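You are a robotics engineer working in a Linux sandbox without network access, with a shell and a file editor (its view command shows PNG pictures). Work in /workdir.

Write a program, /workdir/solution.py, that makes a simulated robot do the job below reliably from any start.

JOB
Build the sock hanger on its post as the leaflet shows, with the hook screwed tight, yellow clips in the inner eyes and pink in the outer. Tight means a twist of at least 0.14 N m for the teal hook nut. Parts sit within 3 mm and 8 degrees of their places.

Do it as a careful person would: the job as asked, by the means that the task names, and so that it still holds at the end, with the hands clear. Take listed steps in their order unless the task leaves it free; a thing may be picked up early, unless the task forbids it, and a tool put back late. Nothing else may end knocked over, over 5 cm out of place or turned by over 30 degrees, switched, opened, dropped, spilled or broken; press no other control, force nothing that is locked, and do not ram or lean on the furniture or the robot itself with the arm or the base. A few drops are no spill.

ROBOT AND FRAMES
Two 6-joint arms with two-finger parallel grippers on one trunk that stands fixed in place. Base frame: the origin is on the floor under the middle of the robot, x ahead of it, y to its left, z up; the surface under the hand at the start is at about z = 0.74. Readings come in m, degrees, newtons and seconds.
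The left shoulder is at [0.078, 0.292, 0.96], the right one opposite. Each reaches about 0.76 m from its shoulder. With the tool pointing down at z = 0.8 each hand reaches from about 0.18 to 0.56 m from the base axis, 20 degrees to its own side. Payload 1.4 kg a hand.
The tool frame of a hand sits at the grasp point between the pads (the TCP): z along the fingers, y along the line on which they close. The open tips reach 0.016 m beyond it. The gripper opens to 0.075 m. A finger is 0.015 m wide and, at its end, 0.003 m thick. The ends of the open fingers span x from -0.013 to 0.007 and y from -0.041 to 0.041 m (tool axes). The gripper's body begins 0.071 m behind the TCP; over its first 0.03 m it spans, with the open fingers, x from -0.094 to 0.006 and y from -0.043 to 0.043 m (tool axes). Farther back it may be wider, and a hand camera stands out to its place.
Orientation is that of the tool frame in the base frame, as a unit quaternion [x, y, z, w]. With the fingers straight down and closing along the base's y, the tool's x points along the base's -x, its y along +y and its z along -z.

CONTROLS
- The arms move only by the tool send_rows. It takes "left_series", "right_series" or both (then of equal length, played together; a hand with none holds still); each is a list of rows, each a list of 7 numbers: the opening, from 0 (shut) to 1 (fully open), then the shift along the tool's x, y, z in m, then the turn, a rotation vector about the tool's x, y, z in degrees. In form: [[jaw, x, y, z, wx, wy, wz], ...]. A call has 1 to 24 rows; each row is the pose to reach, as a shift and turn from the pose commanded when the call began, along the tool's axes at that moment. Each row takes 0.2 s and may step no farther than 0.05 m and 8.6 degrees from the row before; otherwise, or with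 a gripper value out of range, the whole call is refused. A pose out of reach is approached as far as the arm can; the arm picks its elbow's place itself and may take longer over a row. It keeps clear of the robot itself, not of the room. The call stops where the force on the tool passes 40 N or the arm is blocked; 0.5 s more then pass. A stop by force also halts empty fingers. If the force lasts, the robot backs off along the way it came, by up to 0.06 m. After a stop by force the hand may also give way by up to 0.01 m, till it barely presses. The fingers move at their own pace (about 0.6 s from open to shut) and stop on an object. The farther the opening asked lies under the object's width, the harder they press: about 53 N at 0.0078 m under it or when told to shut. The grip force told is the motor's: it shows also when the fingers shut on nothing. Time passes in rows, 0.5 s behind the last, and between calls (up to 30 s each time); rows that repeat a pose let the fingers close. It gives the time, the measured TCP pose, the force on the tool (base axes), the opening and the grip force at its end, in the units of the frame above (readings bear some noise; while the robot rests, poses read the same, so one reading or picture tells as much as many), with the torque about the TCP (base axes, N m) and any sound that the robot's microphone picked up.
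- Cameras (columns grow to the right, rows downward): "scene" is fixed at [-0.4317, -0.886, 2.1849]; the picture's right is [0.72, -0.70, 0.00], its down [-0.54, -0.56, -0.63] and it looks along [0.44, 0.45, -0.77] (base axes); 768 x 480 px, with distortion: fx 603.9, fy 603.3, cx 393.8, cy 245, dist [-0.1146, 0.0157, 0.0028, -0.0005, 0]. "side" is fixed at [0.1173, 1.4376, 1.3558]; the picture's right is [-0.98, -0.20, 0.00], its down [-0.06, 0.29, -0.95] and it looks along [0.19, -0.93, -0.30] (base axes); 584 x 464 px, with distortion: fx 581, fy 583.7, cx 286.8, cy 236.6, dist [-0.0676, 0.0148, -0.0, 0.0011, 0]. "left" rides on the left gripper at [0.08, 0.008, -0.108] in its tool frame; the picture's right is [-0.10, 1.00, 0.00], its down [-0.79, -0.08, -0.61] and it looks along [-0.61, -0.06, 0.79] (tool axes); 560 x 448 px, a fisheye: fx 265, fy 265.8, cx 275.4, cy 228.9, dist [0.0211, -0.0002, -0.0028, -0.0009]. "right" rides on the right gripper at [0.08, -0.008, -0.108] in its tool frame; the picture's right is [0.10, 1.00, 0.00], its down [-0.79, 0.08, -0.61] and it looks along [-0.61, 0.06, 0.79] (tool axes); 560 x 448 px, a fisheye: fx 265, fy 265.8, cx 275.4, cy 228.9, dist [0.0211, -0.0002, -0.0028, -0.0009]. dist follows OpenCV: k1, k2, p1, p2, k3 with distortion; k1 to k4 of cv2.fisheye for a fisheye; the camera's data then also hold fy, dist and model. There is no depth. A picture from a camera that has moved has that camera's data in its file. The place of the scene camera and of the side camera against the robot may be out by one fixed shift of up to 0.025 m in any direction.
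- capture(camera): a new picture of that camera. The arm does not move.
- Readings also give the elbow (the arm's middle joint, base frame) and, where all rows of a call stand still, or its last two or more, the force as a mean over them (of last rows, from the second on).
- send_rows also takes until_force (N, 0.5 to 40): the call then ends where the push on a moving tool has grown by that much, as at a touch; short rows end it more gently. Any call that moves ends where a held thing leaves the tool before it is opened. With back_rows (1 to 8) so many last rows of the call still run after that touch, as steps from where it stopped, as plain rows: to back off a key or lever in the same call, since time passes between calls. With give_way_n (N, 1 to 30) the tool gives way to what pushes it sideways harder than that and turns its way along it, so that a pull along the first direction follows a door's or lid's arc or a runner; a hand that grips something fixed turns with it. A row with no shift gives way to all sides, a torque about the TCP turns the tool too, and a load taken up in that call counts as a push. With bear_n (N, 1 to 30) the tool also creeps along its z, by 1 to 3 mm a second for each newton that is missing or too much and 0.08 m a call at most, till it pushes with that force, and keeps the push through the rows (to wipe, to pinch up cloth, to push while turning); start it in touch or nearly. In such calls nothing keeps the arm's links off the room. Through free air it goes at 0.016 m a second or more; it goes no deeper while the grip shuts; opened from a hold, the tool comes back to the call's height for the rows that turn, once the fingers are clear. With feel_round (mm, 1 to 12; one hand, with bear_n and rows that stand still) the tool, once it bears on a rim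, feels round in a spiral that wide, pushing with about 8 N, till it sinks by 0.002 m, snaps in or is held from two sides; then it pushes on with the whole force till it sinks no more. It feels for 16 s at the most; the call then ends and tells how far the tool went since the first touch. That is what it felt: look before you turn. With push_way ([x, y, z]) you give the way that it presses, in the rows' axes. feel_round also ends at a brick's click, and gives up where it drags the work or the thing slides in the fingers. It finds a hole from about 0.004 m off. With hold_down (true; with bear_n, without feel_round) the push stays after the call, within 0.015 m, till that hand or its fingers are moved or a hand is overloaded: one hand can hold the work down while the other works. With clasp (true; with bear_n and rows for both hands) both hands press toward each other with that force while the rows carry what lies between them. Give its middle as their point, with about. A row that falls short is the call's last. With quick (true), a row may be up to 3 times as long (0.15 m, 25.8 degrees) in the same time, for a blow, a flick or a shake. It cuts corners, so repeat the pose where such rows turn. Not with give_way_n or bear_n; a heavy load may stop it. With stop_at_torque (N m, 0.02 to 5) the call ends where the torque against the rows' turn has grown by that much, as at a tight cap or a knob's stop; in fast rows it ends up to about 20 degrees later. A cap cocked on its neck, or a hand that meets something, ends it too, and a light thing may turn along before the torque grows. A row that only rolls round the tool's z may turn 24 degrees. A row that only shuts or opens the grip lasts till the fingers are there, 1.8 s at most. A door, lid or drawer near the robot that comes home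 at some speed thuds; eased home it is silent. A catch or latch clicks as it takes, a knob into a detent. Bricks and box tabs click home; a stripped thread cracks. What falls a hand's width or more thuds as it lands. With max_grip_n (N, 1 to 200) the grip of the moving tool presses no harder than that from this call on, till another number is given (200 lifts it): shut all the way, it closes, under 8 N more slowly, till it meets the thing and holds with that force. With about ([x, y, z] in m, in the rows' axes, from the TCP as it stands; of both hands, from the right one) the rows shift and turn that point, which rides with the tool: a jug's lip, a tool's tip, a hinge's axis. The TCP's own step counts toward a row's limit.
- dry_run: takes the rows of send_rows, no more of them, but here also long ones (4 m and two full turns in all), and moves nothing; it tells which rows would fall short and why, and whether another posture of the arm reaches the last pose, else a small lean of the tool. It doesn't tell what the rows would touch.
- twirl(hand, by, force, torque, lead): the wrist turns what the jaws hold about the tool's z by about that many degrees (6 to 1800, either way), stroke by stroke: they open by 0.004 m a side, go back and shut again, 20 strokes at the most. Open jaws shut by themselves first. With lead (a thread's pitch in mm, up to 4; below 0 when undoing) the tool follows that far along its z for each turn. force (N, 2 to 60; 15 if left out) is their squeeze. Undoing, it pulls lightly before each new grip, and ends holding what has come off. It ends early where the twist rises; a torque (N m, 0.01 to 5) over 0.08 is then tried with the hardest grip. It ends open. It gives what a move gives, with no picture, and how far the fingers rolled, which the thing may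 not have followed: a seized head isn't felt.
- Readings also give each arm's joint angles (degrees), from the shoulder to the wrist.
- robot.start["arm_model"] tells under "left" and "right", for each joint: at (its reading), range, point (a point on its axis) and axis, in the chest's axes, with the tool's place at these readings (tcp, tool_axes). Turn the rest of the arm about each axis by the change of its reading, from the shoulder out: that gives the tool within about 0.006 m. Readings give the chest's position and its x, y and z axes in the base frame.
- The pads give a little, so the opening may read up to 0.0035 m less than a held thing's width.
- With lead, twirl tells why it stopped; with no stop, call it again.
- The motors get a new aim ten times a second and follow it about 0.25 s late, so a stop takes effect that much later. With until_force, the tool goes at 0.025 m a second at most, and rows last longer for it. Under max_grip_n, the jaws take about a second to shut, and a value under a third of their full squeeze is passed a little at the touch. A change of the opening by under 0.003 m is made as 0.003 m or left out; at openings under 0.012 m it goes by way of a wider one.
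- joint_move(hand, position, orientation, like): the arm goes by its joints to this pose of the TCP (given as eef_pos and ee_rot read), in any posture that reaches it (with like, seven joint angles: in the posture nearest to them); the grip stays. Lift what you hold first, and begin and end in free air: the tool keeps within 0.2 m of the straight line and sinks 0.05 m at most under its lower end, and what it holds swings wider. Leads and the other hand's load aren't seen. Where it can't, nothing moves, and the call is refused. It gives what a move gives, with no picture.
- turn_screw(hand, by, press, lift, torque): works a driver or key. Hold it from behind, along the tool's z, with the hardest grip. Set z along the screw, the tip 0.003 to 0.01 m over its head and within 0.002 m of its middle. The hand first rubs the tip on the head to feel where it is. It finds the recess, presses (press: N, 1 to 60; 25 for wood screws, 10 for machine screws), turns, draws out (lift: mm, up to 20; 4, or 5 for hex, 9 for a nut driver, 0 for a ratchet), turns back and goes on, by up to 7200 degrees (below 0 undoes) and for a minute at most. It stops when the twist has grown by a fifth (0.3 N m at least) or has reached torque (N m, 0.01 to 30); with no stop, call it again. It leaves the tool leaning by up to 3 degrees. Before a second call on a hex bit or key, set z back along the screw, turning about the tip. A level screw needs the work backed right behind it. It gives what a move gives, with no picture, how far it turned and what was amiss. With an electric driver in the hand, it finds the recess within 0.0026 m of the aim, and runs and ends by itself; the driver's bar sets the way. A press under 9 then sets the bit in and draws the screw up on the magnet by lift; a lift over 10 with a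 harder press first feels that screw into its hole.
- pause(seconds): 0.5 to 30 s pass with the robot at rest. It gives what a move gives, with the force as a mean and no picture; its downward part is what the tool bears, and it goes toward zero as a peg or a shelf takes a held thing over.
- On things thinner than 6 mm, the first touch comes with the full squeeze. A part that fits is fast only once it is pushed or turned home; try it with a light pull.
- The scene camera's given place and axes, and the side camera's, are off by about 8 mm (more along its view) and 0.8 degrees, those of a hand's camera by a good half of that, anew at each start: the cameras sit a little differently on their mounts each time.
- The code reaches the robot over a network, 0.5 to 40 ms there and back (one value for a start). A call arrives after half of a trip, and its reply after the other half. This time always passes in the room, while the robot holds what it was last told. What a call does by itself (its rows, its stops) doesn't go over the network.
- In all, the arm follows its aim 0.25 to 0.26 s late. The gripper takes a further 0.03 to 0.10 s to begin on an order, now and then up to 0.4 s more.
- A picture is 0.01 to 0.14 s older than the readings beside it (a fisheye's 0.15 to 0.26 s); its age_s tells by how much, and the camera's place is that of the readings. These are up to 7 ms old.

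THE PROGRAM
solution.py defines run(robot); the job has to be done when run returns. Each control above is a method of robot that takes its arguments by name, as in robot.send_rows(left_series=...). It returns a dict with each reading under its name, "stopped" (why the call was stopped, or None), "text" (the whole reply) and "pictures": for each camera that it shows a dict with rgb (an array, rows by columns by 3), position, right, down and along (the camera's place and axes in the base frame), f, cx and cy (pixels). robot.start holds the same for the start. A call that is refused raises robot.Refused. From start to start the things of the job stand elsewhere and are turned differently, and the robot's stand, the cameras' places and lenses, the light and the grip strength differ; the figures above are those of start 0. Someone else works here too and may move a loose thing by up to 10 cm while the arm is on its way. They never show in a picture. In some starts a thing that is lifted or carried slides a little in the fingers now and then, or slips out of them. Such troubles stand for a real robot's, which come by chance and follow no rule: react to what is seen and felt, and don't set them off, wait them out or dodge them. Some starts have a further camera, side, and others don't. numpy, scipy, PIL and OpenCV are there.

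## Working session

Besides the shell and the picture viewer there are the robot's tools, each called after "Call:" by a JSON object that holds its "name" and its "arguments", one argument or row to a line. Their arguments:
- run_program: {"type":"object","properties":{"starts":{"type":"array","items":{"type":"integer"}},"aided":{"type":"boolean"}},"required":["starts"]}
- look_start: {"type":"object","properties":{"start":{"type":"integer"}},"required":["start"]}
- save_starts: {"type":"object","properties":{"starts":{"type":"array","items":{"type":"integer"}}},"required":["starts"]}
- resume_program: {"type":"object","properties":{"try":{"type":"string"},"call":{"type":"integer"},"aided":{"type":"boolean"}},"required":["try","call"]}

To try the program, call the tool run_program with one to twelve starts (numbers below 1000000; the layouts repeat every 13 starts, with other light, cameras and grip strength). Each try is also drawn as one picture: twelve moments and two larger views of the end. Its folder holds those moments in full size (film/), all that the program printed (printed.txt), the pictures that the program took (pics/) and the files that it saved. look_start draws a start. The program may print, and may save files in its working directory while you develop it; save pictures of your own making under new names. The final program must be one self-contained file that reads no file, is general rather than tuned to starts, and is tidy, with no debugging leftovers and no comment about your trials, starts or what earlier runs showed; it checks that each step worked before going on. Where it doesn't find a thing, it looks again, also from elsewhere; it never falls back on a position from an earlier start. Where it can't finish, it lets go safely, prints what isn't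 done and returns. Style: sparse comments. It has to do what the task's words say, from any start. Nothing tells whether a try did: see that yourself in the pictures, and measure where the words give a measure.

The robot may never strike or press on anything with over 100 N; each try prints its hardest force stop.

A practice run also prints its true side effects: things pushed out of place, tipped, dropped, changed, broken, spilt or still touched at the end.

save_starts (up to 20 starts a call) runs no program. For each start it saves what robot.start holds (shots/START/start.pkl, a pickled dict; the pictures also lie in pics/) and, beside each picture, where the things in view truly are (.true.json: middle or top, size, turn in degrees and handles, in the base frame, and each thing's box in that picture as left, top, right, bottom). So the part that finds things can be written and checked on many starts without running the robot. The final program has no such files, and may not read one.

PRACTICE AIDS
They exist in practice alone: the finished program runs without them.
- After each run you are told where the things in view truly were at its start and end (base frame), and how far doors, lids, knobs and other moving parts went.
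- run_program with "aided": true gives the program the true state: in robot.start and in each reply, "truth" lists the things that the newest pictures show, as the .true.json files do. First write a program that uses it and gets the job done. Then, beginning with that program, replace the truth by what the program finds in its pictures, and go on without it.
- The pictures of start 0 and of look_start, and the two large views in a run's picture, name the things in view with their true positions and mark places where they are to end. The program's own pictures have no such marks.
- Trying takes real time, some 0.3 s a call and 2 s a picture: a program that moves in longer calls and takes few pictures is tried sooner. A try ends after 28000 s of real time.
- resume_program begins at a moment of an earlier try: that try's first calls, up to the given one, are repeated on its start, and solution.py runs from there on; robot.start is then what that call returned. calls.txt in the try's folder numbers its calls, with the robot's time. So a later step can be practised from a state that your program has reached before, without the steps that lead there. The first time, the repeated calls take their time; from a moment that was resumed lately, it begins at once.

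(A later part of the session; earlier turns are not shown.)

```bash
cd /workdir/src; cat f_world.py h_job.py
```

```text
from e_arm import *


# ---------------------------------------------------------------- where things are

def floor_spots(xs, ys):
    """Points of the fixed things, as seen from far above, and their colours."""
    eye = 10 * EZ
    rays = unit(np.array([(x, y, MAT_TOP) for x in xs for y in ys]) * MM - eye)
    depth, colour, _ = Scene(FIXED).cast(eye, rays)
    return eye + rays * np.where(colour == ROOM, -(eye[2] - TABLE_TOP * MM) / rays[:, 2], depth)[:, None], colour


def find_mount(views):
    """The camera's pose on the hand, from the outline of the fingers at several openings."""
    def trace(pose, span):
        for view in views:
            view.pose = pose
        return [Outline(view, Scene(gripper_items(np.eye(4), view.width)), [0, 1], span) for view in views]

    return align(trace, views[0].mount, spread(3.5, 0.25), -1, spans=(30, 6, 3, 3))


def rough_camera(view, cover, rng):
    """The camera pose from which floor, table and mat lie as the picture shows them."""
    spots, colour = floor_spots(np.arange(-295, 180, 30), np.arange(-570, 571, 30))
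    expected = [np.select([colour == WOOD, colour == ROOM], [1, floor], mat) for floor, mat in ((0, 0.4), (0.3, 0))]
    images = [np.clip(view.rgb @ np.float32([1, 1, -2]), 0, 110), view.rgb[..., 0]]
    shown = (view.render([])[0] > 0.3).astype(np.float32)

    def score(poses, blur):
        pixels = view.pixels(apply(inv(poses), spots))
        weight = view.sample(pixels, shown) * view.inside(pixels) + 1e-6
        total = 0
        for image, model in zip(images, expected):
            pair = [view.sample(pixels, cv2.GaussianBlur(image, (0, 0), blur)), model + 0 * weight]
            pair = [v - np.average(v, axis=1, weights=weight)[:, None] for v in pair]
            sums = [(weight * pair[i] * pair[j]).sum(1) for i, j in ((0, 1), (0, 0), (1, 1))]
            total = total + sums[0] / np.sqrt(sums[1] * sums[2] + 1e-9)
        return total * weight.mean(1) ** 0.3

    poses = nudged(view.pose, rng.multivariate_normal(np.zeros(6), cover, 3000))
    return anneal(score, poses, [(25, 2, 6), (15, 1.5, 5), (10, 1, 4), (6, 0.7, 3), (4, 0.4, 2)], rng, tries=600)[0][0]


LEVEL, FREE = np.array([1, 1, 0, 0, 0, 1]), np.ones(6)


def doubt(kind, pose, shift, turn):
    """Covariance of a part's pose; a round one may have any turn about its own axis."""
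    own = np.r_[0, 0, 0, pose[:3, 2]] * 25 * DEG * kind.round
    return spread(shift, turn) + np.outer(own, own)


def apart(kind, first, second):
    """How far two poses of a part differ, at the worst of its points."""
    points = kind.core[:6] * ([0, 0, 1] if kind.round else [1, 0, 0] if kind is ARM else 1)
    points = points + ARM_THICK / 2 * MM * EZ * (kind is ARM)
    return np.linalg.norm(apply(first - second, points), axis=-1).max(-1)


class Part:
    def __init__(self, kind, pose, cover):
        self.kind, self.pose, self.cover = kind, pose, cover
        self.done = False

    @property
    def item(self):
        return self.kind.shape, self.pose

    @property
    def centre(self):
        return apply(self.pose, self.kind.centre)


class Evidence:
    """The pixels of a colour in one picture that no known thing accounts for."""

    def __init__(self, world, view, colour, without):
        self.view = view
        depth, painted, _ = view.render(world.items(without))
        rows, columns = np.nonzero(view.mask(colour))
        shown = np.zeros(depth.shape, np.uint8)
        shown[rows, columns] = 1
        foreign = (painted == ROOM) | (depth == 0) | (cv2.dilate(np.uint8(painted == colour), np.ones((7, 7))) > 0)
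        foreign[rows, columns] |= world.from_leaflet(view.on_level(np.column_stack([columns, rows]), TABLE_TOP * MM)) < -8 * MM
        self.spare = cv2.morphologyEx(shown * ~foreign, cv2.MORPH_OPEN, np.ones((2, 2)))
        self.outside = cv2.distanceTransform(1 - self.spare, cv2.DIST_L2, 3)
        unclear = np.where(shown, foreign, view.shaded(colour))
        self.depth = np.float32(np.where(unclear, 0, np.minimum(depth, 9)))

    def score(self, points, blur):
        view = self.view
        pixels = view.project(points)
        value = np.maximum(1 - view.sample(pixels, self.outside) / blur, -1)
        seen = np.linalg.norm(points - view.pose[:3, 3], axis=-1) < view.sample(pixels, self.depth) + 4 * MM
        return np.where(seen & view.inside(pixels), value, 0).mean(1)

    def tally(self, kind, pose):
        """Of the pixels that the part would cover: how many show its colour, and how many clearly don't."""
        view = self.view
        corners = view.project(apply(pose, kind.skin))
        low, high = np.maximum(corners.min(0), 0).astype(int), np.minimum(corners.max(0) + 1, self.depth.shape[::-1]).astype(int)
        x, y = (a.ravel() for a in np.meshgrid(np.arange(low[0], high[0]), np.arange(low[1], high[1])))
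        depth, colour, _ = Scene([(kind.shape, pose)]).cast(view.pose[:3, 3], view.rays(np.column_stack([x, y])))
        outside = self.outside[y, x][(depth < self.depth[y, x] + 2 * MM) & (colour == kind.colour)]
        return np.array([(outside == 0).sum(), (outside > 1.5).sum()])

    def guesses(self, kind, count, tumbled, rng):
        """Poses that put some point of the part on a spare pixel."""
        pixels = np.argwhere(self.spare)[:, ::-1]
        if len(pixels) < 10:
            return np.zeros((0, 4, 4))
        poses = spin(EZ, rng.uniform(0, 2 * math.pi, count)) @ kind.rests[rng.integers(len(kind.rests), size=count)]
        floor = rng.choice([TABLE_TOP, MAT_TOP, MAT_TOP, RAIL_TOP if kind is ARM else MAT_TOP], count)
        if tumbled:
            poses[::2, :3, :3] = Rotation.random(len(poses[::2]), rng).as_matrix()
            floor = TABLE_TOP + 100 * rng.random(count) ** 2
        anchors = np.einsum("nij,nj->ni", poses[:, :3, :3], kind.core[rng.integers(len(kind.core), size=count)])
        heights = floor * MM + poses[:, 2, 3] + anchors[:, 2]
        poses[:, :3, 3] = self.view.on_level(pixels[rng.integers(len(pixels), size=count)], heights[:, None]) - anchors
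        return poses


class World:
    """The parts that were found, and how far back the table is known to be bare, in the board's frame."""

    BACK = np.stack(np.meshgrid(np.arange(175, 300, 5), np.arange(-500, 501, 20), TABLE_TOP), -1)[:, :, 0] * MM

    def __init__(self):
        self.parts, self.rng = [], np.random.default_rng(0)
        self.bare = np.zeros(self.BACK.shape[:2], bool)
        self.foot = self.BACK[:, 0, 0]

    def items(self, without=None):
        return FIXED + [part.item for part in self.parts if part is not without]

    def scene(self, view, first=(), without=None):
        return Scene(list(first) + self.items(without) + gripper_items(view.tool, view.width))

    def note_table(self, view):
        pixels = view.project(self.BACK)
        plain = cv2.erode(np.float32(view.mask(WOOD) | view.mask(TEAL)), np.ones((2, 2)))
        self.bare |= view.inside(pixels) & (view.sample(pixels, plain) > 0.4)
        clear = np.cumprod(self.bare, axis=1).sum(1)
        self.foot = self.BACK[0, 0, 0] + 5 * MM * minimum_filter1d(clear, 5)

    def from_leaflet(self, points):
        """Distance from the leaflet, which leans back from where the bare table ends."""
        return np.interp(points[..., 1], self.BACK[:, 0, 1], self.foot) + 0.3 * (points[..., 2] - TABLE_TOP * MM) - points[..., 0]

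    def distance(self, points, without=None, far=15 * MM):
        """Signed distance of points from all things, up to a limit."""
        flat = points.reshape(-1, 3)
        result = np.minimum(self.from_leaflet(flat), far)
        for shape, T in self.items(without):
            corners = apply(T, list(itertools.product(*zip(shape.low, shape.high))))
            near = within(flat, corners.min(0) - far, corners.max(0) + far)
            result[near] = np.minimum(result[near], shape.distance(apply(inv(T), flat[near]), far))
        return result.reshape(points.shape[:-1])

    def place_camera(self, view, prior, cover, held=None, **options):
        """Fits the camera's pose to the outline of the board and the hub."""
        hold = held and inv(view.pose) @ held.pose

        def trace(pose, span):
            view.pose = pose
            if held:
                held.pose = pose @ hold
            return [Outline(view, self.scene(view), [0, 1], span)]

        return align(trace, prior, cover, -1, **options)

    def fit(self, kind, views, prior, cover, without=None, **options):
        """Fits a part's pose to its outline."""
        def trace(pose, span):
            return [Outline(view, self.scene(view, [(kind.shape, pose)], without), [0], span, 300) for view in views]

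        return align(trace, prior, cover, **options)

    def absence(self, kind, views, pose, without):
        """The share of a part's visible surface at which the pictures clearly show something else."""
        wrong, total = 0, 10
        for view in views:
            pixels = view.project(apply(pose, np.concatenate([kind.core, (kind.core + kind.core[::-1]) / 2, kind.skin])))
            pixels = pixels[view.inside(pixels)]
            _, colour, owner = self.scene(view, [(kind.shape, pose)], without).cast(view.pose[:3, 3], view.rays(pixels))
            x, y = pixels[(owner == 0) & (colour == kind.colour)].round().astype(int).T
            possible = cv2.dilate(np.uint8(view.mask(kind.colour) | view.shaded(kind.colour)), np.ones((5, 5)))
            wrong, total = wrong + (possible[y, x] == 0).sum(), total + len(x)
        return wrong / total

    def search(self, kind, views, without=None):
        """The best fit of one more part of this kind to pictures from several sides, or None."""
        evidence = [Evidence(self, view, kind.colour, without) for view in views]

        def score(poses, blur):
            points = apply(poses, kind.core)
            sunk = np.maximum(TABLE_TOP * MM - points[..., 2].min(1), 0) / (15 * MM)
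            return sum(e.score(points, blur) - sunk for e in evidence) - 9 * ~on_table(poses[:, :3, 3])

        seats = np.concatenate([kind.stows, PLACES[kind]])
        trials = [(pose, 1.5, 1.5, 1.15) for pose in seats[score(seats, 3) > 0.15]]
        for freedom, shift, turn, favour in ((LEVEL, (3, 3, 0.8), (2, 2, 6), 1.0), (FREE, 3, 6, 0.85)):
            poses = np.concatenate([e.guesses(kind, 5000 // len(views), freedom is FREE, self.rng) for e in evidence])
            poses = poses[np.argsort(-score(poses, 5))[:400]] if len(poses) else poses
            for _ in range(3):
                if len(poses):
                    near = apart(kind, poses, poses[0]) < 25 * MM
                    best, values = anneal(score, poses[near], [(6, 10, 5), (4, 7, 3), (2.5, 4, 2), (1.5, 3, 1.5), (1, 1, 1)],
                                          self.rng, 20, 300, freedom)
                    poses = poses[~near]
                    trials += [(best[0], shift, turn, favour)] if values[0] > 0.2 else []
        best, most = None, 0
        for pose, shift, turn, favour in trials:
            fit = self.fit(kind, views, pose, doubt(kind, pose, shift, turn), without, spans=(9, 6, 3))
            shown, missing = sum(e.tally(kind, fit.pose) for e in evidence)
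            room = self.distance(apply(fit.pose, kind.skin), without).min()
            value = (shown - 2 * missing) * favour * math.sqrt(fit.share) * (1 if favour > 1 or abs(room) < 3 * MM else 0.7)
            if value > most and shown > 100 and fit.share > 0.5 and fit.count > 25:
                best, most = fit, value
        return best


def on_table(points):
    return (points[:, 0] > -0.24) & (points[:, 0] < 0.3) & (abs(points[:, 1]) < 0.53)
from g_plan import *
from dbg import *  # dbg


# ---------------------------------------------------------------- seeing and moving

PARKED = {"left": np.radians([50, 5, 88, 78, 0, 0]), "right": np.radians([-50, 5, 88, 78, 0, 0])}
SURVEY = np.array([(-40, -330, 770), (-40, -200, 770), (-70, 260, 760), (50, 350, 760)]) * MM
AROUND_SPOT = np.array([(x, y, 0) for x in (-50, -15, 15, 50) for y in (-40, 0, 40)]) * MM


class Mishap(Exception):
    pass


class Worker:
    """Finds the board and the parts, and moves the hands among them."""

    def __init__(self, robot):
        self.robot, self.world = robot, World()
        self.arms = [Arm(robot, hand) for hand in HANDS]
        self.planner = Planner(self.world, self.arms)

    def park(self, arm):
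        if abs(arm.q - PARKED[arm.hand]).max() > 4 * DEG:
            self.travel(arm, PARKED[arm.hand])

    def travel(self, arm, joints):
        corners = self.planner.route(arm, joints)
        if corners is None:
            raise Mishap("no clear way for the hand")
        for corner in corners:
            if not arm.sweep(corner, 0.7 if arm.held else 1.0):
                raise Mishap(f"the hand was stopped: {arm.reply['stopped']}")

    def go(self, arm, joints):
        self.park(self.arms[arm is self.arms[0]])
        self.travel(arm, joints)

    def look(self, arm, view=None, start=None):
        """A picture whose camera is placed against the board; it also corrects the arm's calibration."""
        view, calibration = view or arm.picture(), arm.calibration
        view.mount, view.pose = arm.mount, arm.tool @ arm.mount
        prior = view.pose
        if arm.held:
            arm.held.pose = arm.tool @ arm.hold
        H = calibration.slopes(arm.q, arm.way, prior[:3, 3])
        cover = H @ calibration.cover @ H.T
        span = np.clip(800 * math.sqrt(np.trace(cover[:3, :3]) / 0.2 ** 2 + np.trace(cover[3:, 3:])), 9, 30)
        fit = self.world.place_camera(view, prior, cover, arm.held, start=start, spans=(round(span), 6, 3)[start is not None:])
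        log("look", arm.hand[0], "%.2f" % fit.share, fit.count, "span %d" % span, gap(fit.pose @ inv(arm.mount), arm.tool) / U)  # dbg
        view.placed = fit.share > 0.5 and fit.count > 20
        if view.placed:
            calibration.correct(H, gap(fit.pose, prior), fit.cover)
        view.pose = arm.tool @ arm.mount
        if arm.held:
            arm.held.pose = arm.tool @ arm.hold
        view.balance()
        self.world.note_table(view)
        keep(view)  # dbg
        return view

    def wake(self):
        """Calibrates each hand's camera on its fingers and finds the board with it."""
        for arm in self.arms:
            tool = forward(arm.hand, arm.q)
            if tool[2, 3] < 0.97:
                arm.sweep(inverse(arm.hand, shifted(tool, [-0.02, 0, 0.99 - tool[2, 3]])))
        self.arms[0].sweep(PARKED["left"])
        board, cover = frame([0.48, -0.2, 0]), spread((70, 90, 8), (1, 1, 5))
        for arm, sides in zip(self.arms[::-1], ((-0.3, -0.18, -0.4), (0.08, 0.2, 0.03))):
            for y in sides:
                arm.sweep(inverse(arm.hand, tool_pose([0.36, y, 0.97], 0, 5 * DEG)))
                views = []
                for width in (12 * MM, 40 * MM, OPENING):
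                    arm.set_jaw(width)
                    views.append(arm.picture())
                arm.mount = find_mount(views).pose
                arm.calibration = Calibration(arm.hand, board)
                arm.calibration.cover[:6, :6] = cover
                if self.find_board(arm, views[-1]):
                    break
            else:
                raise Mishap("the work board was not found")
            board, cover = inv(arm.calibration.base()), spread((30, 30, 8), (1, 1, 5))
            arm.sweep(PARKED[arm.hand])

    def find_board(self, arm, view):
        view.mount, view.pose = arm.mount, arm.tool @ arm.mount
        H = arm.calibration.slopes(arm.q, arm.way, view.pose[:3, 3])
        rough, fits = rough_camera(view, H @ arm.calibration.cover @ H.T, self.world.rng), []
        for shift in sorted(range(-280, 281, 35), key=abs):
            fits.append(self.world.place_camera(view, shifted(rough, shift * MM * EY), spread(12, 2.5)))
            if fits[-1].share > 0.76:
                break
        best = max(fits, key=lambda fit: fit.share * (fit.count > 150))
        log("board", [round(f.share, 2) for f in fits], best.count)  # dbg
        return best.share > 0.66 and self.look(arm, view, best.pose).placed

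    def inspect(self, points, count, arms=None, without=None, reach=0.22, lowest=0.865):
        """Pictures of some points from different sides."""
        views = []
        for _ in range(count):
            arm, joints = self.planner.viewpoint(arms or self.arms, points, views, without, reach, lowest)
            if arm:
                arms = [arm]
                arm.set_jaw(OPENING)
                self.go(arm, joints)
                views.append(self.look(arm))
        return views

    def missing(self, kind):
        return kind.count - sum(part.kind is kind for part in self.world.parts)

    def discover(self, views):
        for kind in KINDS:
            while self.missing(kind):
                fit = self.world.search(kind, views)
                if fit is None:
                    break
                self.world.parts.append(Part(kind, fit.pose, fit.cover))
                log("found", kind.name, show(fit.pose), "%.2f" % fit.share, fit.count)  # dbg

    def survey(self):
        """Looks over the board until every part is found."""
        views = []
        spots = SURVEY
        for _ in range(4):
            for spot in spots:
                views += self.inspect(spot + AROUND_SPOT, 2)
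            self.discover(views[-12:])
            if not any(map(self.missing, KINDS)):
                return
            spots = SURVEY + self.world.rng.uniform(-1, 1, SURVEY.shape) * [0.1, 0.1, 0]
```

```bash
cd /workdir/src; cat g_plan.py
```

```text
from f_world import *


# ---------------------------------------------------------------- planning

BACK_OFF = 30 * MM


def surface(shape, count, keep=lambda points: points[:, 0] < 9):
    cloud = np.random.default_rng(0).uniform(shape.low, shape.high, (150000, 3))
    cloud = np.concatenate([shape.edges[:, 0], cloud[abs(shape.distance(cloud) + 0.4 * MM) < 0.4 * MM][:4000]])
    return thinned(cloud[keep(cloud)], count)


def hand_points():
    """Rows of a point on the hand, the side of the finger that it rides on, and the room that it needs."""
    camera = Shape([box(BLACK, (-20, 20), (-28, 28), (-36, 4), placed(80, 0, -108) @ spin(EY, -37 * DEG)),
                    box(BLACK, (10, 80), (-25, 25), (-150, -112))])
    body = Shape([box(BLACK, (-94, 7), (-43, 43), (-110, -71)), box(BLACK, (-90, 7), (-22, 22), (-71, -55)),
                  box(BLACK, (-84, 0), (-42, 42), (-270, -110))])
    groups = [(surface(camera, 70), 0, 4), (surface(body, 200, lambda p: p[:, 2] > -0.112), 0, 2),
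              (surface(body, 50, lambda p: p[:, 2] < -0.112), 0, 10)]
    for side, finger in FINGERS.items():
        groups += [(surface(finger, 60, lambda p: p[:, 2] > -0.01), side, 0),
                   (surface(finger, 100, lambda p: p[:, 2] < -0.01), side, 1)]
    return np.array([[*point, side, room * MM] for points, side, room in groups for point in points])


HAND = hand_points()
HAND_CORNERS = HAND[np.unique((HAND[:, :3] @ Rotation.random(300, 0).as_matrix()[:, 0].T).argmax(0))]


def hand_cloud(width, points=HAND):
    return points[:, :3] + np.asarray(width)[..., None, None] / 2 * points[:, 3:4] * EY


class Grasps:
    """Ways to hold a kind of part: the tool's pose in the part's frame, the width there, and a cost."""

    DEPTHS = [(0, 2, 0.0), (1, 7, 0.2), (2, 10, 0.7), (3, 12.5, 1.5)]
    SPARES = [(14, 0), (7, 1)]

    def __init__(self, kind, pinches):
        rows = []
        for point, axis, width, cost, swings in pinches:
            pinch = frame(np.array(point) * MM) @ spin(EZ, axis * DEG) @ spin(EY, math.pi - np.radians(swings))
            for x, z, shallow in self.DEPTHS[:3 if width > 20 and kind is not DISC else 4]:
                rows += [(pose, width * MM, (width + spare) * MM, cost + shallow + tight) for pose in pinch @ placed(-x, 0, -z)
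                         for spare, tight in self.SPARES[:2 if kind in CLIPS else 1]]
        poses, widths, openings, costs = map(np.array, zip(*rows))
        fits = np.ones(len(poses), bool)
        for back, width, least in ((0, widths, -1.6), (0, openings, 1.5), (15, openings, 1.5), (30, openings, 1.5)):
            points = apply(poses @ placed(0, 0, -back), hand_cloud(width))
            fits &= kind.shape.distance(points.reshape(-1, 3)).reshape(len(poses), -1).min(1) > least * MM
        self.poses, self.widths, self.openings, self.costs = poses[fits], widths[fits], openings[fits], costs[fits]


ABOVE, AROUND = np.arange(-60, 61, 10), np.arange(-180, 180, 10)
GRASPS = {
    ARM: Grasps(ARM, [((x, 0, 5), axis, 14, cost, ABOVE) for axis in (0, 180)
                      for x, cost in ((22, 0.2), (28, 0), (80, 1), (86, 1))]),
    DISC: Grasps(DISC, [((0, 0, 4), 0, 57, 0, ABOVE)]),
    NUT: Grasps(NUT, [((0, 0, 9), axis, 27.6, 0.5, AROUND) for axis in range(0, 360, 15)]
                + [((0, 0, RING_HEIGHT), axis, 46.8, 2, AROUND) for axis in (90, 270)]
                + [((0, 0, RING_HEIGHT + RING - 4), axis, 7, 0, ABOVE) for axis in (0, 180)])}
for clip in CLIPS:
    GRASPS[clip] = Grasps(clip, [((0, 0, z), 90, width, cost, AROUND)
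                                 for z, width, cost in ((8, 21.6, 0), (-27, 12, 2), (-47, 11, 3))])


class Station:
    """A place for a part: its poses that come to the same, the way out, and the heights at which it has to go in."""

    def __init__(self, kind, pose, slide=np.zeros(3), cost=0.0, any_turn=False, entries=(), host=None):
        self.pose, self.cost, self.entries, self.host = pose, cost, entries, host
        upright = abs(pose[2, 2]) > 0.6
        if kind.round and not upright:
            level = frame(pose[:3, 3], along(pose[:3, 2], np.cross(EZ, pose[:3, 2])))
            self.poses = level @ kind.symmetries[[0, 1, 11, 12, 13, 23]]
        else:
            self.poses = pose @ (turns(24) if any_turn else kind.symmetries)
        self.slide = slide
        self.rise = slide + (72 if kind in CLIPS and upright else 28) * MM * EZ


def stance_cost(arm, tools):
    """Low for a hand that points down with its joints well inside their limits."""
    room = slack(arm.calibration.rough_joints(tools)) / DEG
    return np.where(room > 2, (np.maximum(14 - room, 0) / 10) ** 2 + 2 * (1 + tools[..., 2, 2]), np.inf)


def room_cost(room):
    return np.where(room > 0.6 * MM, 1.5 * (np.maximum(6 - room / MM, 0) / 5) ** 2, np.inf)


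Step = namedtuple("Step", "arm tool width opening source target cost")


class Planner:
    STEP_COST = 5

    def __init__(self, world, arms):
        self.world, self.arms = world, arms

    def room(self, tools, width, without=None, far=8 * MM):
        points = apply(tools, hand_cloud(width))
        return np.minimum((self.world.distance(points, without, far + 10 * MM) - HAND[:, 4]).min(-1), far)

    def part_room(self, part, poses, far=15 * MM):
        return self.world.distance(apply(poses, part.kind.skin), part, far).min(-1)

    def exits(self, part):
        """Straight up if that is free; otherwise slides out from under what covers the part."""
        kind = part.kind
        straight = Station(kind, part.pose)
        least = min(self.part_room(part, part.pose), 0) - 0.7 * MM

        def free(station):
            way = np.concatenate([np.linspace(0 * EZ, station.slide, 8), np.linspace(station.slide, station.rise, 6)])
            room = self.part_room(part, shifted(part.pose, way))
            return room.min() > least and room[-3:].min() > 3 * MM

        if apart(kind, np.concatenate([kind.stows, PLACES[kind]]), part.pose).min() < 8 * MM or free(straight):
            return [straight]
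        found = []
        for way in turns(16)[:, :3, 0]:
            slides = (Station(kind, part.pose, (length * way + 2 * EZ) * MM, length / 40) for length in range(15, 110, 15))
            found += itertools.islice(filter(free, slides), 1)
        return found or [straight]

    def vacant(self, part, poses):
        others = np.array([p.centre for p in self.world.parts if p is not part and p.kind.round == part.kind.round] + [np.zeros(3)])
        return [pose for pose in poses if np.linalg.norm(others - apply(pose, part.kind.centre), axis=1).min() > 22 * MM]

    def stows(self, part):
        poses = self.vacant(part, part.kind.stows)
        entries = {ARM: (), DISC: (8,), NUT: (11,)}.get(part.kind, ENTRIES[part.kind])
        return [Station(part.kind, pose, any_turn=part.kind is NUT, entries=entries) for pose in poses
                if part.kind is not ARM or self.part_room(part, shifted(pose, 4 * MM * EZ)) > 3 * MM]

    def rests(self, part):
        """Free spots on the mat."""
        kind = part.kind
        lying = kind.rests[:1] if kind.round else kind.rests
        lying = (turns(1 if kind is DISC else 12)[:, None] @ lying).reshape(-1, 4, 4)
        lying = shifted(lying, -apply(lying, kind.centre[None])[:, 0] * [1, 1, 0])
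        poses = np.concatenate([placed(x, y, MAT_TOP) @ lying for x in range(-125, 90, 50) for y in range(-140, 380, 65)])
        skin = apply(poses, kind.skin[:70])
        on_mat = (skin[..., 0].min(1) > -0.165) & (skin[..., 0].max(1) < 0.125) & (skin[..., 1].max(1) < 0.405)
        poses, skin = poses[on_mat], skin[on_mat]
        skin[..., 2] = np.maximum(skin[..., 2], (MAT_TOP + 9) * MM)
        free = np.ones(len(poses), bool)
        for lift in (0, 15 * MM, 30 * MM):
            free &= self.world.distance(skin + lift * EZ, part, 10 * MM).min(1) > 8 * MM
        return [Station(kind, pose, cost=0.5) for pose in poses[free]]

    def visit_room(self, part, tools, widths, openings, slides, rises):
        """Room round the open hand as it comes in, and round the shut one on the part's way out."""
        rooms = [self.room(tools @ frame(-back * BACK_OFF * EZ), openings, part) for back in (0, 0.5, 1)]
        rooms += [self.room(shifted(tools, shift), widths, part) for shift in (slides / 2, slides, (slides + rises) / 2, rises)]
        return np.min(rooms, axis=0)

    def visit_cost(self, arm, tools, rises):
        return (stance_cost(arm, tools) + stance_cost(arm, shifted(tools, rises))
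                + stance_cost(arm, tools @ frame(-BACK_OFF * EZ))) / 3

    def first_step(self, part, goals, spurned=()):
        """The first move of the cheapest chain of grasps that brings a part to one of the goals, or None."""
        exits = self.exits(part)
        step = self.cheapest(part, exits, goals, [], spurned)
        if step is None or step.cost > 2.4 * self.STEP_COST:
            stops = [s for s in self.stows(part) + self.rests(part) if apart(part.kind, s.pose, part.pose) > 10 * MM]
            step = self.cheapest(part, exits, goals, stops, spurned) or step
        return step

    def cheapest(self, part, exits, goals, stops, spurned):
        """Shortest path over visits (a station, a hand and a grasp); only promising ones are checked for room."""
        grasps, stations = GRASPS[part.kind], exits + goals + stops
        count = len(grasps.poses)
        visits = []
        for s, station in enumerate(stations):
            rows = (station.poses[:, None, 2:3] @ grasps.poses)[:, :, 0]
            heights = np.einsum("vgi,gpi->vgp", rows[..., :3], hand_cloud(grasps.openings, HAND_CORNERS))
            floor = (MAT_TOP if station.pose[2, 3] > 0.757 or s >= len(exits) else TABLE_TOP) * MM
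            room = (heights - HAND_CORNERS[:, 4]).min(-1) + rows[..., 3] - floor
            v, g = np.nonzero((room > 0.6 * MM) & (rows[..., 2] < 0.1))
            visits.append((np.full(len(g), s), g, station.poses[v] @ grasps.poses[g], room[v, g]))
        place, grasp, tools, room = map(np.concatenate, zip(*visits))
        slides, rises, extra = (np.array([getattr(s, name) for s in stations])[place] for name in ("slide", "rise", "cost"))
        base = np.array([self.visit_cost(arm, tools, rises) + extra for arm in self.arms])
        for arm, tool in spurned:
            near = (place < len(exits)) & (abs(tools - tool)[:, :3, :3].max((1, 2)) < 0.3)
            base[self.arms.index(arm), near & (np.linalg.norm((tools - tool)[:, :3, 3], axis=1) < 15 * MM)] += 3
        hand, visit = np.nonzero(np.isfinite(base))
        base, grip, at = base[hand, visit], hand * count + grasp[visit], place[visit]
        grip_cost = np.tile(grasps.costs, 2) + self.STEP_COST
        checked = np.zeros(len(room), bool)

        def least(index, values, size):
            result = np.full(size, np.inf)
            np.minimum.at(result, index, values)
            return result

        def spread_from(first, last, cost):
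            resting_cost = np.full(len(stations), np.inf)
            for _ in range(3):
                resting_cost[first:last] = 0
                holding_cost = least(grip, resting_cost[at] + cost, 2 * count)
                resting_cost = least(at, (holding_cost + grip_cost)[grip] + cost, len(stations))
            resting_cost[first:last] = 0
            return resting_cost, holding_cost

        def through(cost):
            come, come_held = spread_from(0, len(exits), cost)
            go, go_held = spread_from(len(exits), len(exits) + len(goals), cost)
            cost = cost + grip_cost[grip]
            return cost + come[at] + go_held[grip], cost + come_held[grip] + go[at], go

        for _ in range(60):
            cost = base + room_cost(room[visit])
            total = np.minimum(*through(cost)[:2])
            known = np.where(checked[visit], cost, np.inf)
            picks, _, go = through(known)
            picks = np.where(at < len(exits), picks, np.inf)
            if picks.min(initial=np.inf) <= total.min(initial=np.inf) + 0.3:
                break
            total[checked[visit]] = np.inf
            batch = np.argsort(total)[:120]
            batch = np.unique(visit[batch[np.isfinite(total[batch])]])
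            room[batch] = self.visit_room(part, tools[batch], grasps.widths[grasp[batch]], grasps.openings[grasp[batch]],
                                          slides[batch], rises[batch])
            checked[batch] = True
        if not np.isfinite(picks).any():
            return None
        pick = picks.argmin()
        put = np.where((grip == grip[pick]) & (at >= len(exits)), known + go[at], np.inf).argmin()
        g = grasp[visit[pick]]
        return Step(self.arms[hand[pick]], tools[visit[pick]], grasps.widths[g], grasps.openings[g],
                    stations[at[pick]], stations[at[put]], picks[pick])

    def best_pose(self, arm, station, opening):
        """Of a station's poses, the one that suits the way the part is held; None if none does."""
        part = arm.held
        poses = station.pose @ turns(72) if part.kind.round else station.poses
        tools = poses @ inv(arm.hold)
        cost = self.visit_cost(arm, tools, station.rise)
        best = np.argsort(cost)[:min(40, np.isfinite(cost).sum())]
        if not len(best):
            return None
        cost = cost[best] + room_cost(self.visit_room(part, tools[best], arm.width, opening, station.slide, station.rise) + 1.2 * MM)
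        return poses[best[cost.argmin()]] if np.isfinite(cost.min()) else None

    def path_room(self, arm, joints):
        tools = arm.calibration.tool(arm.q, arm.way) @ inv(forward(arm.hand, arm.q + arm.calibration.state[6:12]))
        tools = tools @ forward(arm.hand, joints + arm.calibration.state[6:12])
        room = self.room(tools, arm.width, arm.held, 14 * MM)
        return np.minimum(room, self.part_room(arm.held, tools @ arm.hold)) if arm.held else room

    def route(self, arm, goal):
        """Corners of a path among the joints that keeps the hand and its load clear, or None."""
        def raised(q, shift):
            return np.clip(inverse(arm.hand, shifted(forward(arm.hand, q), shift)), *(LIMITS + [DEG, -DEG]).T)

        def clear(corners):
            joints = [np.linspace(a, b, 2 + int(np.linalg.norm((b - a) * [0.5, 0.5, 0.4, 0.25, 0.2, 0.1]) / (8 * MM)))
                      for a, b in zip([arm.q] + corners, corners)]
            joints = np.concatenate(joints)
            way = forward(arm.hand, joints)[:, :3, 3]
            need = np.min([end - 1.5 * MM + 0.2 * np.linalg.norm(way - way[i], axis=1) for i, end in zip((0, -1), ends)], axis=0)
            return (self.path_room(arm, joints) > np.minimum(need, 12 * MM)).all()

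        ends = self.path_room(arm, np.array([arm.q, goal]))
        rng = self.world.rng
        paths = [[goal]]
        for height in (25, 50, 80, 120):
            first, last = raised(arm.q, height * MM * EZ), raised(goal, height * MM * EZ)
            paths += [[first, goal], [last, goal], [first, last, goal]]
        for _ in range(40):
            shifts = rng.normal([-10, 0, 70], [30, 30, 30], (3, 3)) * MM
            paths.append([raised(arm.q, shifts[0] / 2), raised((arm.q + goal) / 2, shifts[1] + 40 * MM * EZ), raised(goal, shifts[2] / 2), goal])
        return next(filter(clear, paths), None)

    def viewpoint(self, arms, points, before, without, reach, lowest):
        """An arm and its joints for a clear view of the points, from another side than the views before."""
        rng, middle, count = self.world.rng, points.mean(0), 1500
        options = []
        for arm in arms:
            tools = tool_pose(np.zeros(3), rng.uniform(-2, 2, count), rng.uniform(-0.4, 0.9, count), rng.normal(0, 0.3, count))
            cameras = tools @ arm.mount
            sight = cameras[:, :3, :3] @ unit(np.array([0, -0.3, 1]))
            distance = reach * rng.uniform(0.85, 1.7, count)
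            eyes = middle - sight * distance[:, None]
            tools[:, :3, 3] = eyes - cameras[:, :3, 3]
            cost = stance_cost(arm, tools) + 3 * distance / reach + 8 * np.maximum(sight[:, 2] + 0.7, 0)
            cost[tools[:, 2, 3] < lowest] = np.inf
            for view in before:
                cost += 6 * np.exp((sight @ unit(middle - view.pose[:3, 3]) - 1) / 0.08)
            best = np.argsort(cost)[:min(50, np.isfinite(cost).sum())]
            scene = Scene(self.world.items(without))
            for i in best[self.room(tools[best], OPENING, far=25 * MM) > 20 * MM] if len(best) else ():
                seen = scene.cast(eyes[i], unit(points - eyes[i]))[0] > np.linalg.norm(points - eyes[i], axis=1) - 3 * MM
                options.append((cost[i] - 5 * seen.mean(), arm, tools[i]))
        _, arm, tool = min(options, key=lambda option: option[0], default=(0, None, None))
        return arm, arm and arm.calibration.joints(tool, arm.way)
```

```bash
cd /workdir/src; cat i_skills.py j_build.py dbg.py; cat ../solution.py; cat ../lg.sh
```

```text
from h_job import *


# ---------------------------------------------------------------- taking and putting

BACK = frame(-BACK_OFF * EZ)


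class Lost(Mishap):
    pass


def unspun(kind, pose, like):
    """The pose of a round part, turned about its own axis to be like another."""
    return frame(pose[:3, 3], along(pose[:3, 2], like[:3, 0])) if kind.round else pose


class Handler(Worker):
    """Takes parts and puts them down, watching each step."""

    def confirm(self, part, views, prior, cover, spans=(12, 6, 3), least=0.55):
        """Fits a part near a pose; None if the pictures show that it isn't there."""
        kind = part.kind
        fit = self.world.fit(kind, views, prior, cover, part, spans=spans)
        fit.pose = unspun(kind, fit.pose, prior)
        absence = self.world.absence(kind, views, fit.pose, part)
        log("confirm", kind.name, "%.2f" % fit.share, fit.count, "abs %.2f" % absence, gap(fit.pose, prior) / U)  # dbg
        return fit if absence < 0.15 and (fit.share > least or fit.total < 16) else None

    def refit(self, part, views):
        fit = self.confirm(part, views, part.pose, part.cover + doubt(part.kind, part.pose, 0.8, 0.8))
        if fit is None:
            raise Lost(f"the {part.kind.name} is not where it was")
        part.pose, part.cover = fit.pose, fit.cover

    def relocate(self, part):
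        """Looks for a part round its last place, then everywhere."""
        middle = np.r_[part.centre[:2], min(part.centre[2], 0.8)]
        spots = [middle] + sorted(SURVEY, key=lambda spot: np.linalg.norm(spot - middle))
        views = []
        for spot in spots:
            views += self.inspect(spot + AROUND_SPOT, 3, without=part)
            fit = self.world.search(part.kind, views[-6:], part)
            if fit:
                part.pose, part.cover = fit.pose, fit.cover
                log("relocated", part.kind.name, show(fit.pose), "%.2f" % fit.share, fit.count)  # dbg
                return
        raise Mishap(f"a {part.kind.name} was not found")

    def watch_hold(self, arm):
        """Looks at the board and at the part in the fingers."""
        part, view = arm.held, self.look(arm)
        if arm.width < arm.grip - 3 * MM:
            raise Lost(f"the {part.kind.name} slipped out")
        to_board = lever(part.pose[:3, 3] - arm.tool[:3, 3]) @ np.kron(np.eye(2), arm.tool[:3, :3])
        fits = []
        for shift, turn, span in (((0.7, 0.3, 0.7), (1, 2, 1), 10), ((5, 0.6, 5), (3, 12, 3), 30)):
            cover = to_board @ spread(shift, turn) @ to_board.T + doubt(part.kind, part.pose, 0, 0)
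            fits.append(self.confirm(part, [view], part.pose, cover, (span, 6, 3), 0.35))
            if fits[-1] and fits[-1].share > 0.8:
                break
        fit = max(fits, key=lambda fit: fit.share + 0.1 * (fit is fits[0]) if fit else -1)
        if fit is None:
            raise Lost(f"the {part.kind.name} is askew in the fingers")
        part.pose, arm.hold = fit.pose, inv(arm.tool) @ fit.pose
        truth(part)  # dbg

    def reach(self, arm, tool, **options):
        if not arm.glide(tool, **options):
            raise Lost(f"the hand was stopped: {arm.reply['stopped']}")

    def take(self, part, step):
        arm, grasp = step.arm, inv(part.pose) @ step.tool
        self.park(self.arms[arm is self.arms[0]])
        arm.set_jaw(step.opening)
        self.travel(arm, arm.calibration.joints(step.tool @ BACK, arm.way))
        for back in (16 * MM, 0):
            self.refit(part, [self.look(arm)])
            self.reach(arm, part.pose @ grasp @ frame(-back * EZ))
        miss = apply(inv(part.pose @ grasp), arm.tool[:3, 3])
        arm.set_jaw(0)
        log("grip", "%.1f of %.1f" % (arm.width / MM, step.width / MM), "miss", miss / MM)  # dbg
        if not -4 * MM < arm.width - step.width < 3 * MM:
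            raise Lost(f"the {part.kind.name} was not caught")
        arm.held, arm.grip, arm.hold = part, arm.width, frame(miss * [-1, 0, -1]) @ inv(grasp)
        for shift in (step.source.slide, step.source.rise):
            if shift.any():
                self.reach(arm, shifted(part.pose, shift) @ inv(arm.hold), free=shift is step.source.rise)
        self.watch_hold(arm)

    def line_up(self, arm, pose, tip, tolerance):
        """Brings the held part to a pose from above, until its tip is seen to be there."""
        part = arm.held
        for tries in (2, 1, 0):
            self.reach(arm, pose @ inv(arm.hold))
            self.watch_hold(arm)
            miss = apply(part.pose, tip) - apply(pose, tip)
            log("line", miss / MM, gap(part.pose, pose)[3:] / DEG)  # dbg
            if np.linalg.norm(miss[:2]) < tolerance or not tries:
                return
            self.reach(arm, shifted(pose, 10 * MM * EZ) @ inv(arm.hold))

    def put(self, arm, station, opening):
        part = arm.held
        pose = self.planner.best_pose(arm, station, opening)
        if pose is None:
            raise Lost(f"the {part.kind.name} can't be put down as it is held")
        self.travel(arm, arm.calibration.joints(shifted(pose, station.rise) @ inv(arm.hold), arm.way))
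        self.watch_hold(arm)
        for _ in range(6):
            for height in station.entries:
                tip = -height * MM * EZ * (part.kind in CLIPS)
                self.line_up(arm, shifted(pose, (height + 2.5) * MM * EZ), tip, 2 * MM if height > 50 else 0.9 * MM)
            self.reach(arm, shifted(pose, -1.5 * MM * EZ) @ inv(arm.hold), pace=5 * MM, free=False)
            self.watch_hold(arm)
            miss = gap(part.pose, pose)
            log("seat", miss / U, arm.reading("contact_force"))  # dbg
            if miss[2] < 2.5 * MM or not station.entries:
                break
        self.let_go(arm, opening)

    def let_go(self, arm, opening):
        part = arm.held
        arm.set_jaw(opening)
        arm.held = None
        self.reach(arm, arm.tool @ BACK)
        part.cover = doubt(part.kind, part.pose, 1, 1.5)
        self.refit(part, [self.look(arm)])
        truth(part)  # dbg
from i_skills import *


# ---------------------------------------------------------------- the job

TIGHT = 0.23
STROKE = 90 * DEG
ON_STUD = spread((0.3, 0.3, 1.5), (0.5, 0.5, 8))


def heading(pose):
    return math.atan2(pose[1, 0], pose[0, 0])


class Builder(Handler):
    def hook_grip(self, nut, turn, pitch, up=0.0):
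        return tool_pose([0, 0, nut.pose[2, 3] + (RING_HEIGHT - 6) * MM + up], turn, pitch)

    def roll(self, arm, nut, start, end, pitch, pace, up=0.0, **options):
        shares = np.linspace(0, 1, 2 + int(abs(end - start) / pace))[1:]
        return arm.trace([self.hook_grip(nut, start + (end - start) * share, pitch, up * share) for share in shares], **options)

    def watch_nut(self, arm, nut):
        nut.pose, nut.cover = placed(0, 0, nut.pose[2, 3] / MM, heading(nut.pose)), ON_STUD
        self.refit(nut, [self.look(arm)])
        truth(nut)  # dbg

    def screw(self, nut):
        """Turns the hook clockwise in half turns until the twist has grown enough."""
        def room(choice):
            arm, middle, pitch = choice
            tools = self.hook_grip(nut, middle + np.linspace(-STROKE, STROKE, 9), pitch)
            return min(slack(arm.calibration.joints(tool, arm.way)) for tool in tools)

        arm, middle, pitch = max(((arm, math.atan2(*-arm.calibration.shoulder[1::-1, 3]) + lead * DEG, pitch * DEG)
                                  for arm in self.arms for lead in (-10, 0, 10) for pitch in (15, 20, 25)), key=room)
        log("screw", arm.hand, middle / DEG, pitch / DEG, room((arm, middle, pitch)) / DEG)  # dbg
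        end = middle - STROKE

        def first_turn():
            return end + 12 * DEG + (heading(nut.pose) - end - 12 * DEG) % math.pi

        turn, twists = first_turn(), []
        self.park(self.arms[arm is self.arms[0]])
        arm.set_jaw(64 * MM)
        self.travel(arm, arm.calibration.joints(self.hook_grip(nut, turn, pitch, 50 * MM), arm.way))
        self.watch_nut(arm, nut)
        self.reach(arm, self.hook_grip(nut, turn, pitch))
        tight = False
        for _ in range(20):
            self.watch_nut(arm, nut)
            turn += wrap(2 * (heading(nut.pose) - turn)) / 2
            self.reach(arm, self.hook_grip(nut, turn, pitch))
            arm.set_jaw(0)
            hold, firm = inv(arm.tool) @ nut.pose, False
            while turn > end + 2 * DEG and not tight:
                goal = max(end, turn - (7 if firm else 60) * DEG)
                stopped = not self.roll(arm, nut, turn, goal, pitch, 5 * DEG, -MM, free=False, **{} if firm else {"stop_at_torque": 0.2})
                turn = turn + wrap(heading(arm.tool) + math.pi - turn) if stopped else goal
                twists += [] if stopped else [arm.reading("torque")[2]]
                grown = twists[-1] - np.median(twists[:9]) if twists else 0
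                firm, tight = stopped or firm or grown > 0.08, len(twists) > 1 and grown > TIGHT and twists[-2] - np.median(twists[:9]) > TIGHT - 0.05
                log("  twist", round(turn / DEG), arm.reading("torque") * 100, "%.2f" % grown, "%.1f" % ((arm.aim - arm.q)[5] / DEG))  # dbg
            nut.pose = arm.tool @ hold
            arm.relax()
            arm.set_jaw(64 * MM)
            if tight:
                break
            self.roll(arm, nut, turn, first_turn(), pitch, 8 * DEG)
            turn = first_turn()
        self.watch_nut(arm, nut)
        self.reach(arm, self.hook_grip(nut, turn, pitch, 50 * MM))
        return tight
from a_geom import *
import pickle,time,copy,os
np.set_printoptions(precision=1,suppress=True,linewidth=200)
U=np.r_[[MM]*3,[DEG]*3]
KEPT=[];T0=time.time();CLOCK=[None]
def log(*a):
    with open('log.txt','a') as f: print('%4d'%(time.time()-T0),CLOCK[0]() if CLOCK[0] else '',*a,file=f)
def show(T): return '%s z%s x%s'%((T[:3,3]/MM).round(1),np.array2string(T[:3,2],precision=2),np.array2string(T[:3,0],precision=2))
def desc(T): return 'at %s tilt %.0f head %.0f'%((T[:3,3]/MM).round(),math.acos(min(1,-T[2,2]))/DEG,math.atan2(-T[0,1],T[1,1])/DEG)
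def keep(v):
    v=copy.copy(v);v.rgb=v.rgb.astype(np.uint8);os.makedirs('views',exist_ok=True);KEPT.append(0);pickle.dump(v,open('views/%03d.pkl'%(len(KEPT)-1),'wb'))

STATE=dict(truth=None,calls=0)
def truth(part):
    tr=STATE['truth']
    if not tr: return
    hub=STATE.setdefault('hub',None) or next((t['centre'] for t in tr if t['name']=='hanger hub'),None)
    if hub is None: return
    STATE['hub']=hub;sh=part.kind.shape;mine=apply(part.pose,(sh.low+sh.high)/2)
    c=[(np.array(t['centre'])-[hub[0],hub[1],0],t) for t in tr if part.kind.name.split()[-1] in t['name'] and (part.kind.name.split()[0] in t['name'])]
    if c:
        p,t=min(c,key=lambda x:np.linalg.norm(x[0]-mine));log('   TRUTH',p/MM,'yaw',t.get('yaw'),'tilt',t.get('tilt'),'mine-true',(mine-p)/MM)
class Proxy:
    def __init__(s,robot): s.robot=robot;s.start=robot.start;s.Refused=robot.Refused;s.t=robot.start.get('t',0);CLOCK[0]=lambda:'c%d t%.0f'%(STATE['calls'],s.t);STATE['truth']=robot.start.get('truth')
    def __getattr__(s,name):
        def f(**kw):
            r=getattr(s.robot,name)(**kw);STATE['calls']+=1;s.t=r.get('t',s.t);STATE['truth']=r.get('truth',STATE['truth'])
            if name!='capture':
                with open('replies.txt','a') as o: print('---',STATE['calls'],name,{k:v for k,v in kw.items() if 'series' not in k},'\n',r.get('text'),file=o)
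                if r.get('stopped'): log('STOPPED',r['stopped'])
                if r.get('sound') or r.get('heard'): log('SOUND',r.get('sound') or r.get('heard'))
            return r
        return f
def checkpoint(w):
    import c_models as c,io
    class P(pickle.Pickler):
        def persistent_id(s,o):
            if isinstance(o,c.Kind): return o.name
            if isinstance(o,Proxy): return 'robot'
            if isinstance(o,dict) and 'pictures' in o: return 'reply'
    os.makedirs('cp',exist_ok=True)
    with open('cp/%d.pkl'%STATE['calls'],'wb') as f: P(f).dump((w,STATE['calls'],STATE.get('hub')))
    log('CHECKPOINT',STATE['calls'])
def restore(file,robot):
    import c_models as c
    class P(pickle.Unpickler):
        def persistent_load(s,n): return robot if n=='robot' else (robot and robot.start) if n=='reply' else next(k for k in c.KINDS if k.name==n)
    w,STATE['calls'],STATE['hub']=P(open(file,'rb')).load();return w
def record(*a):
    with open('moves.pkl','ab') as f: pickle.dump((STATE['calls'],)+a,f)
import sys; sys.path.insert(0,'/workdir/src')
from j_build import *
def hub(): return [(t['name'][-3:],t['yaw']) for t in STATE['truth'] if t['name'][-3:] in('hub','arm','nut')]
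def run(robot):
    robot=Proxy(robot);w=restore('/workdir/runs/018_start0/cp/353.pkl',robot);w.__class__=Builder
    nut=[p for p in w.world.parts if p.kind is NUT][0];arm=w.arms[1]
    w.reach(arm,shifted(arm.tool,.05*EZ))
    log(w.screw(nut),show(nut.pose),hub());nut.done=True
    arms=[p for p in w.world.parts if p.kind is ARM]
    views=w.inspect(np.array([p.centre for p in arms]),2)
    for p in arms:
        p.pose=ARM_PLACES[apart(ARM,ARM_PLACES,p.pose).argmin()];p.cover=spread((.5,.5,.3),(.3,.3,1.5));w.refit(p,views);truth(p)
    checkpoint(w)
    kind=CLIPS[0];part=min([p for p in w.world.parts if p.kind is kind],key=lambda p:np.linalg.norm(p.centre[:2]))
    goals=[Station(kind,a.pose@placed(INNER_EYE,0,ARM_THICK),entries=ENTRIES[kind],host=a) for a in arms]
    step=w.planner.first_step(part,goals);log('STEP',kind.name,step.arm.hand,desc(step.tool),show(step.target.pose),step.cost)
    w.take(part,step);checkpoint(w);arm=step.arm;st=step.target
    pose=w.planner.best_pose(arm,st,step.opening);log(desc(pose@inv(arm.hold)))
    w.travel(arm, arm.calibration.joints(shifted(pose, st.rise) @ inv(arm.hold), arm.way));w.watch_hold(arm)
    w.line_up(arm,shifted(pose,62.5*MM*EZ),-.06*EZ,2*MM);w.line_up(arm,shifted(pose,14*MM*EZ),-.01*EZ,.9*MM);checkpoint(w)
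    for h in (-1.5,-6):
        w.reach(arm,shifted(pose,h*MM*EZ)@inv(arm.hold),pace=4*MM,free=False);w.watch_hold(arm);log('down',h,gap(part.pose,pose)/U,arm.reading('contact_force'))
    checkpoint(w);arm.relax()
    for f in (10,25):
        arm.send([arm.aim]*10,bear_n=f,push_way=list(-arm.tool[2,:3]));log([l for l in arm.reply['text'].split('\n') if not l.startswith(('left','right','chest','t:'))]);w.watch_hold(arm);log('bear',f,gap(part.pose,pose)/U)
    w.let_go(arm,step.opening);log(show(part.pose));checkpoint(w)
#!/bin/bash
# lg.sh RUN [exclude-regex]: compact log
grep -v -E " (${2:-look|found|confirm|CHECK})" runs/$1*/log.txt -h | cut -c1-170 | sed 's/^ *[0-9]* //'
```

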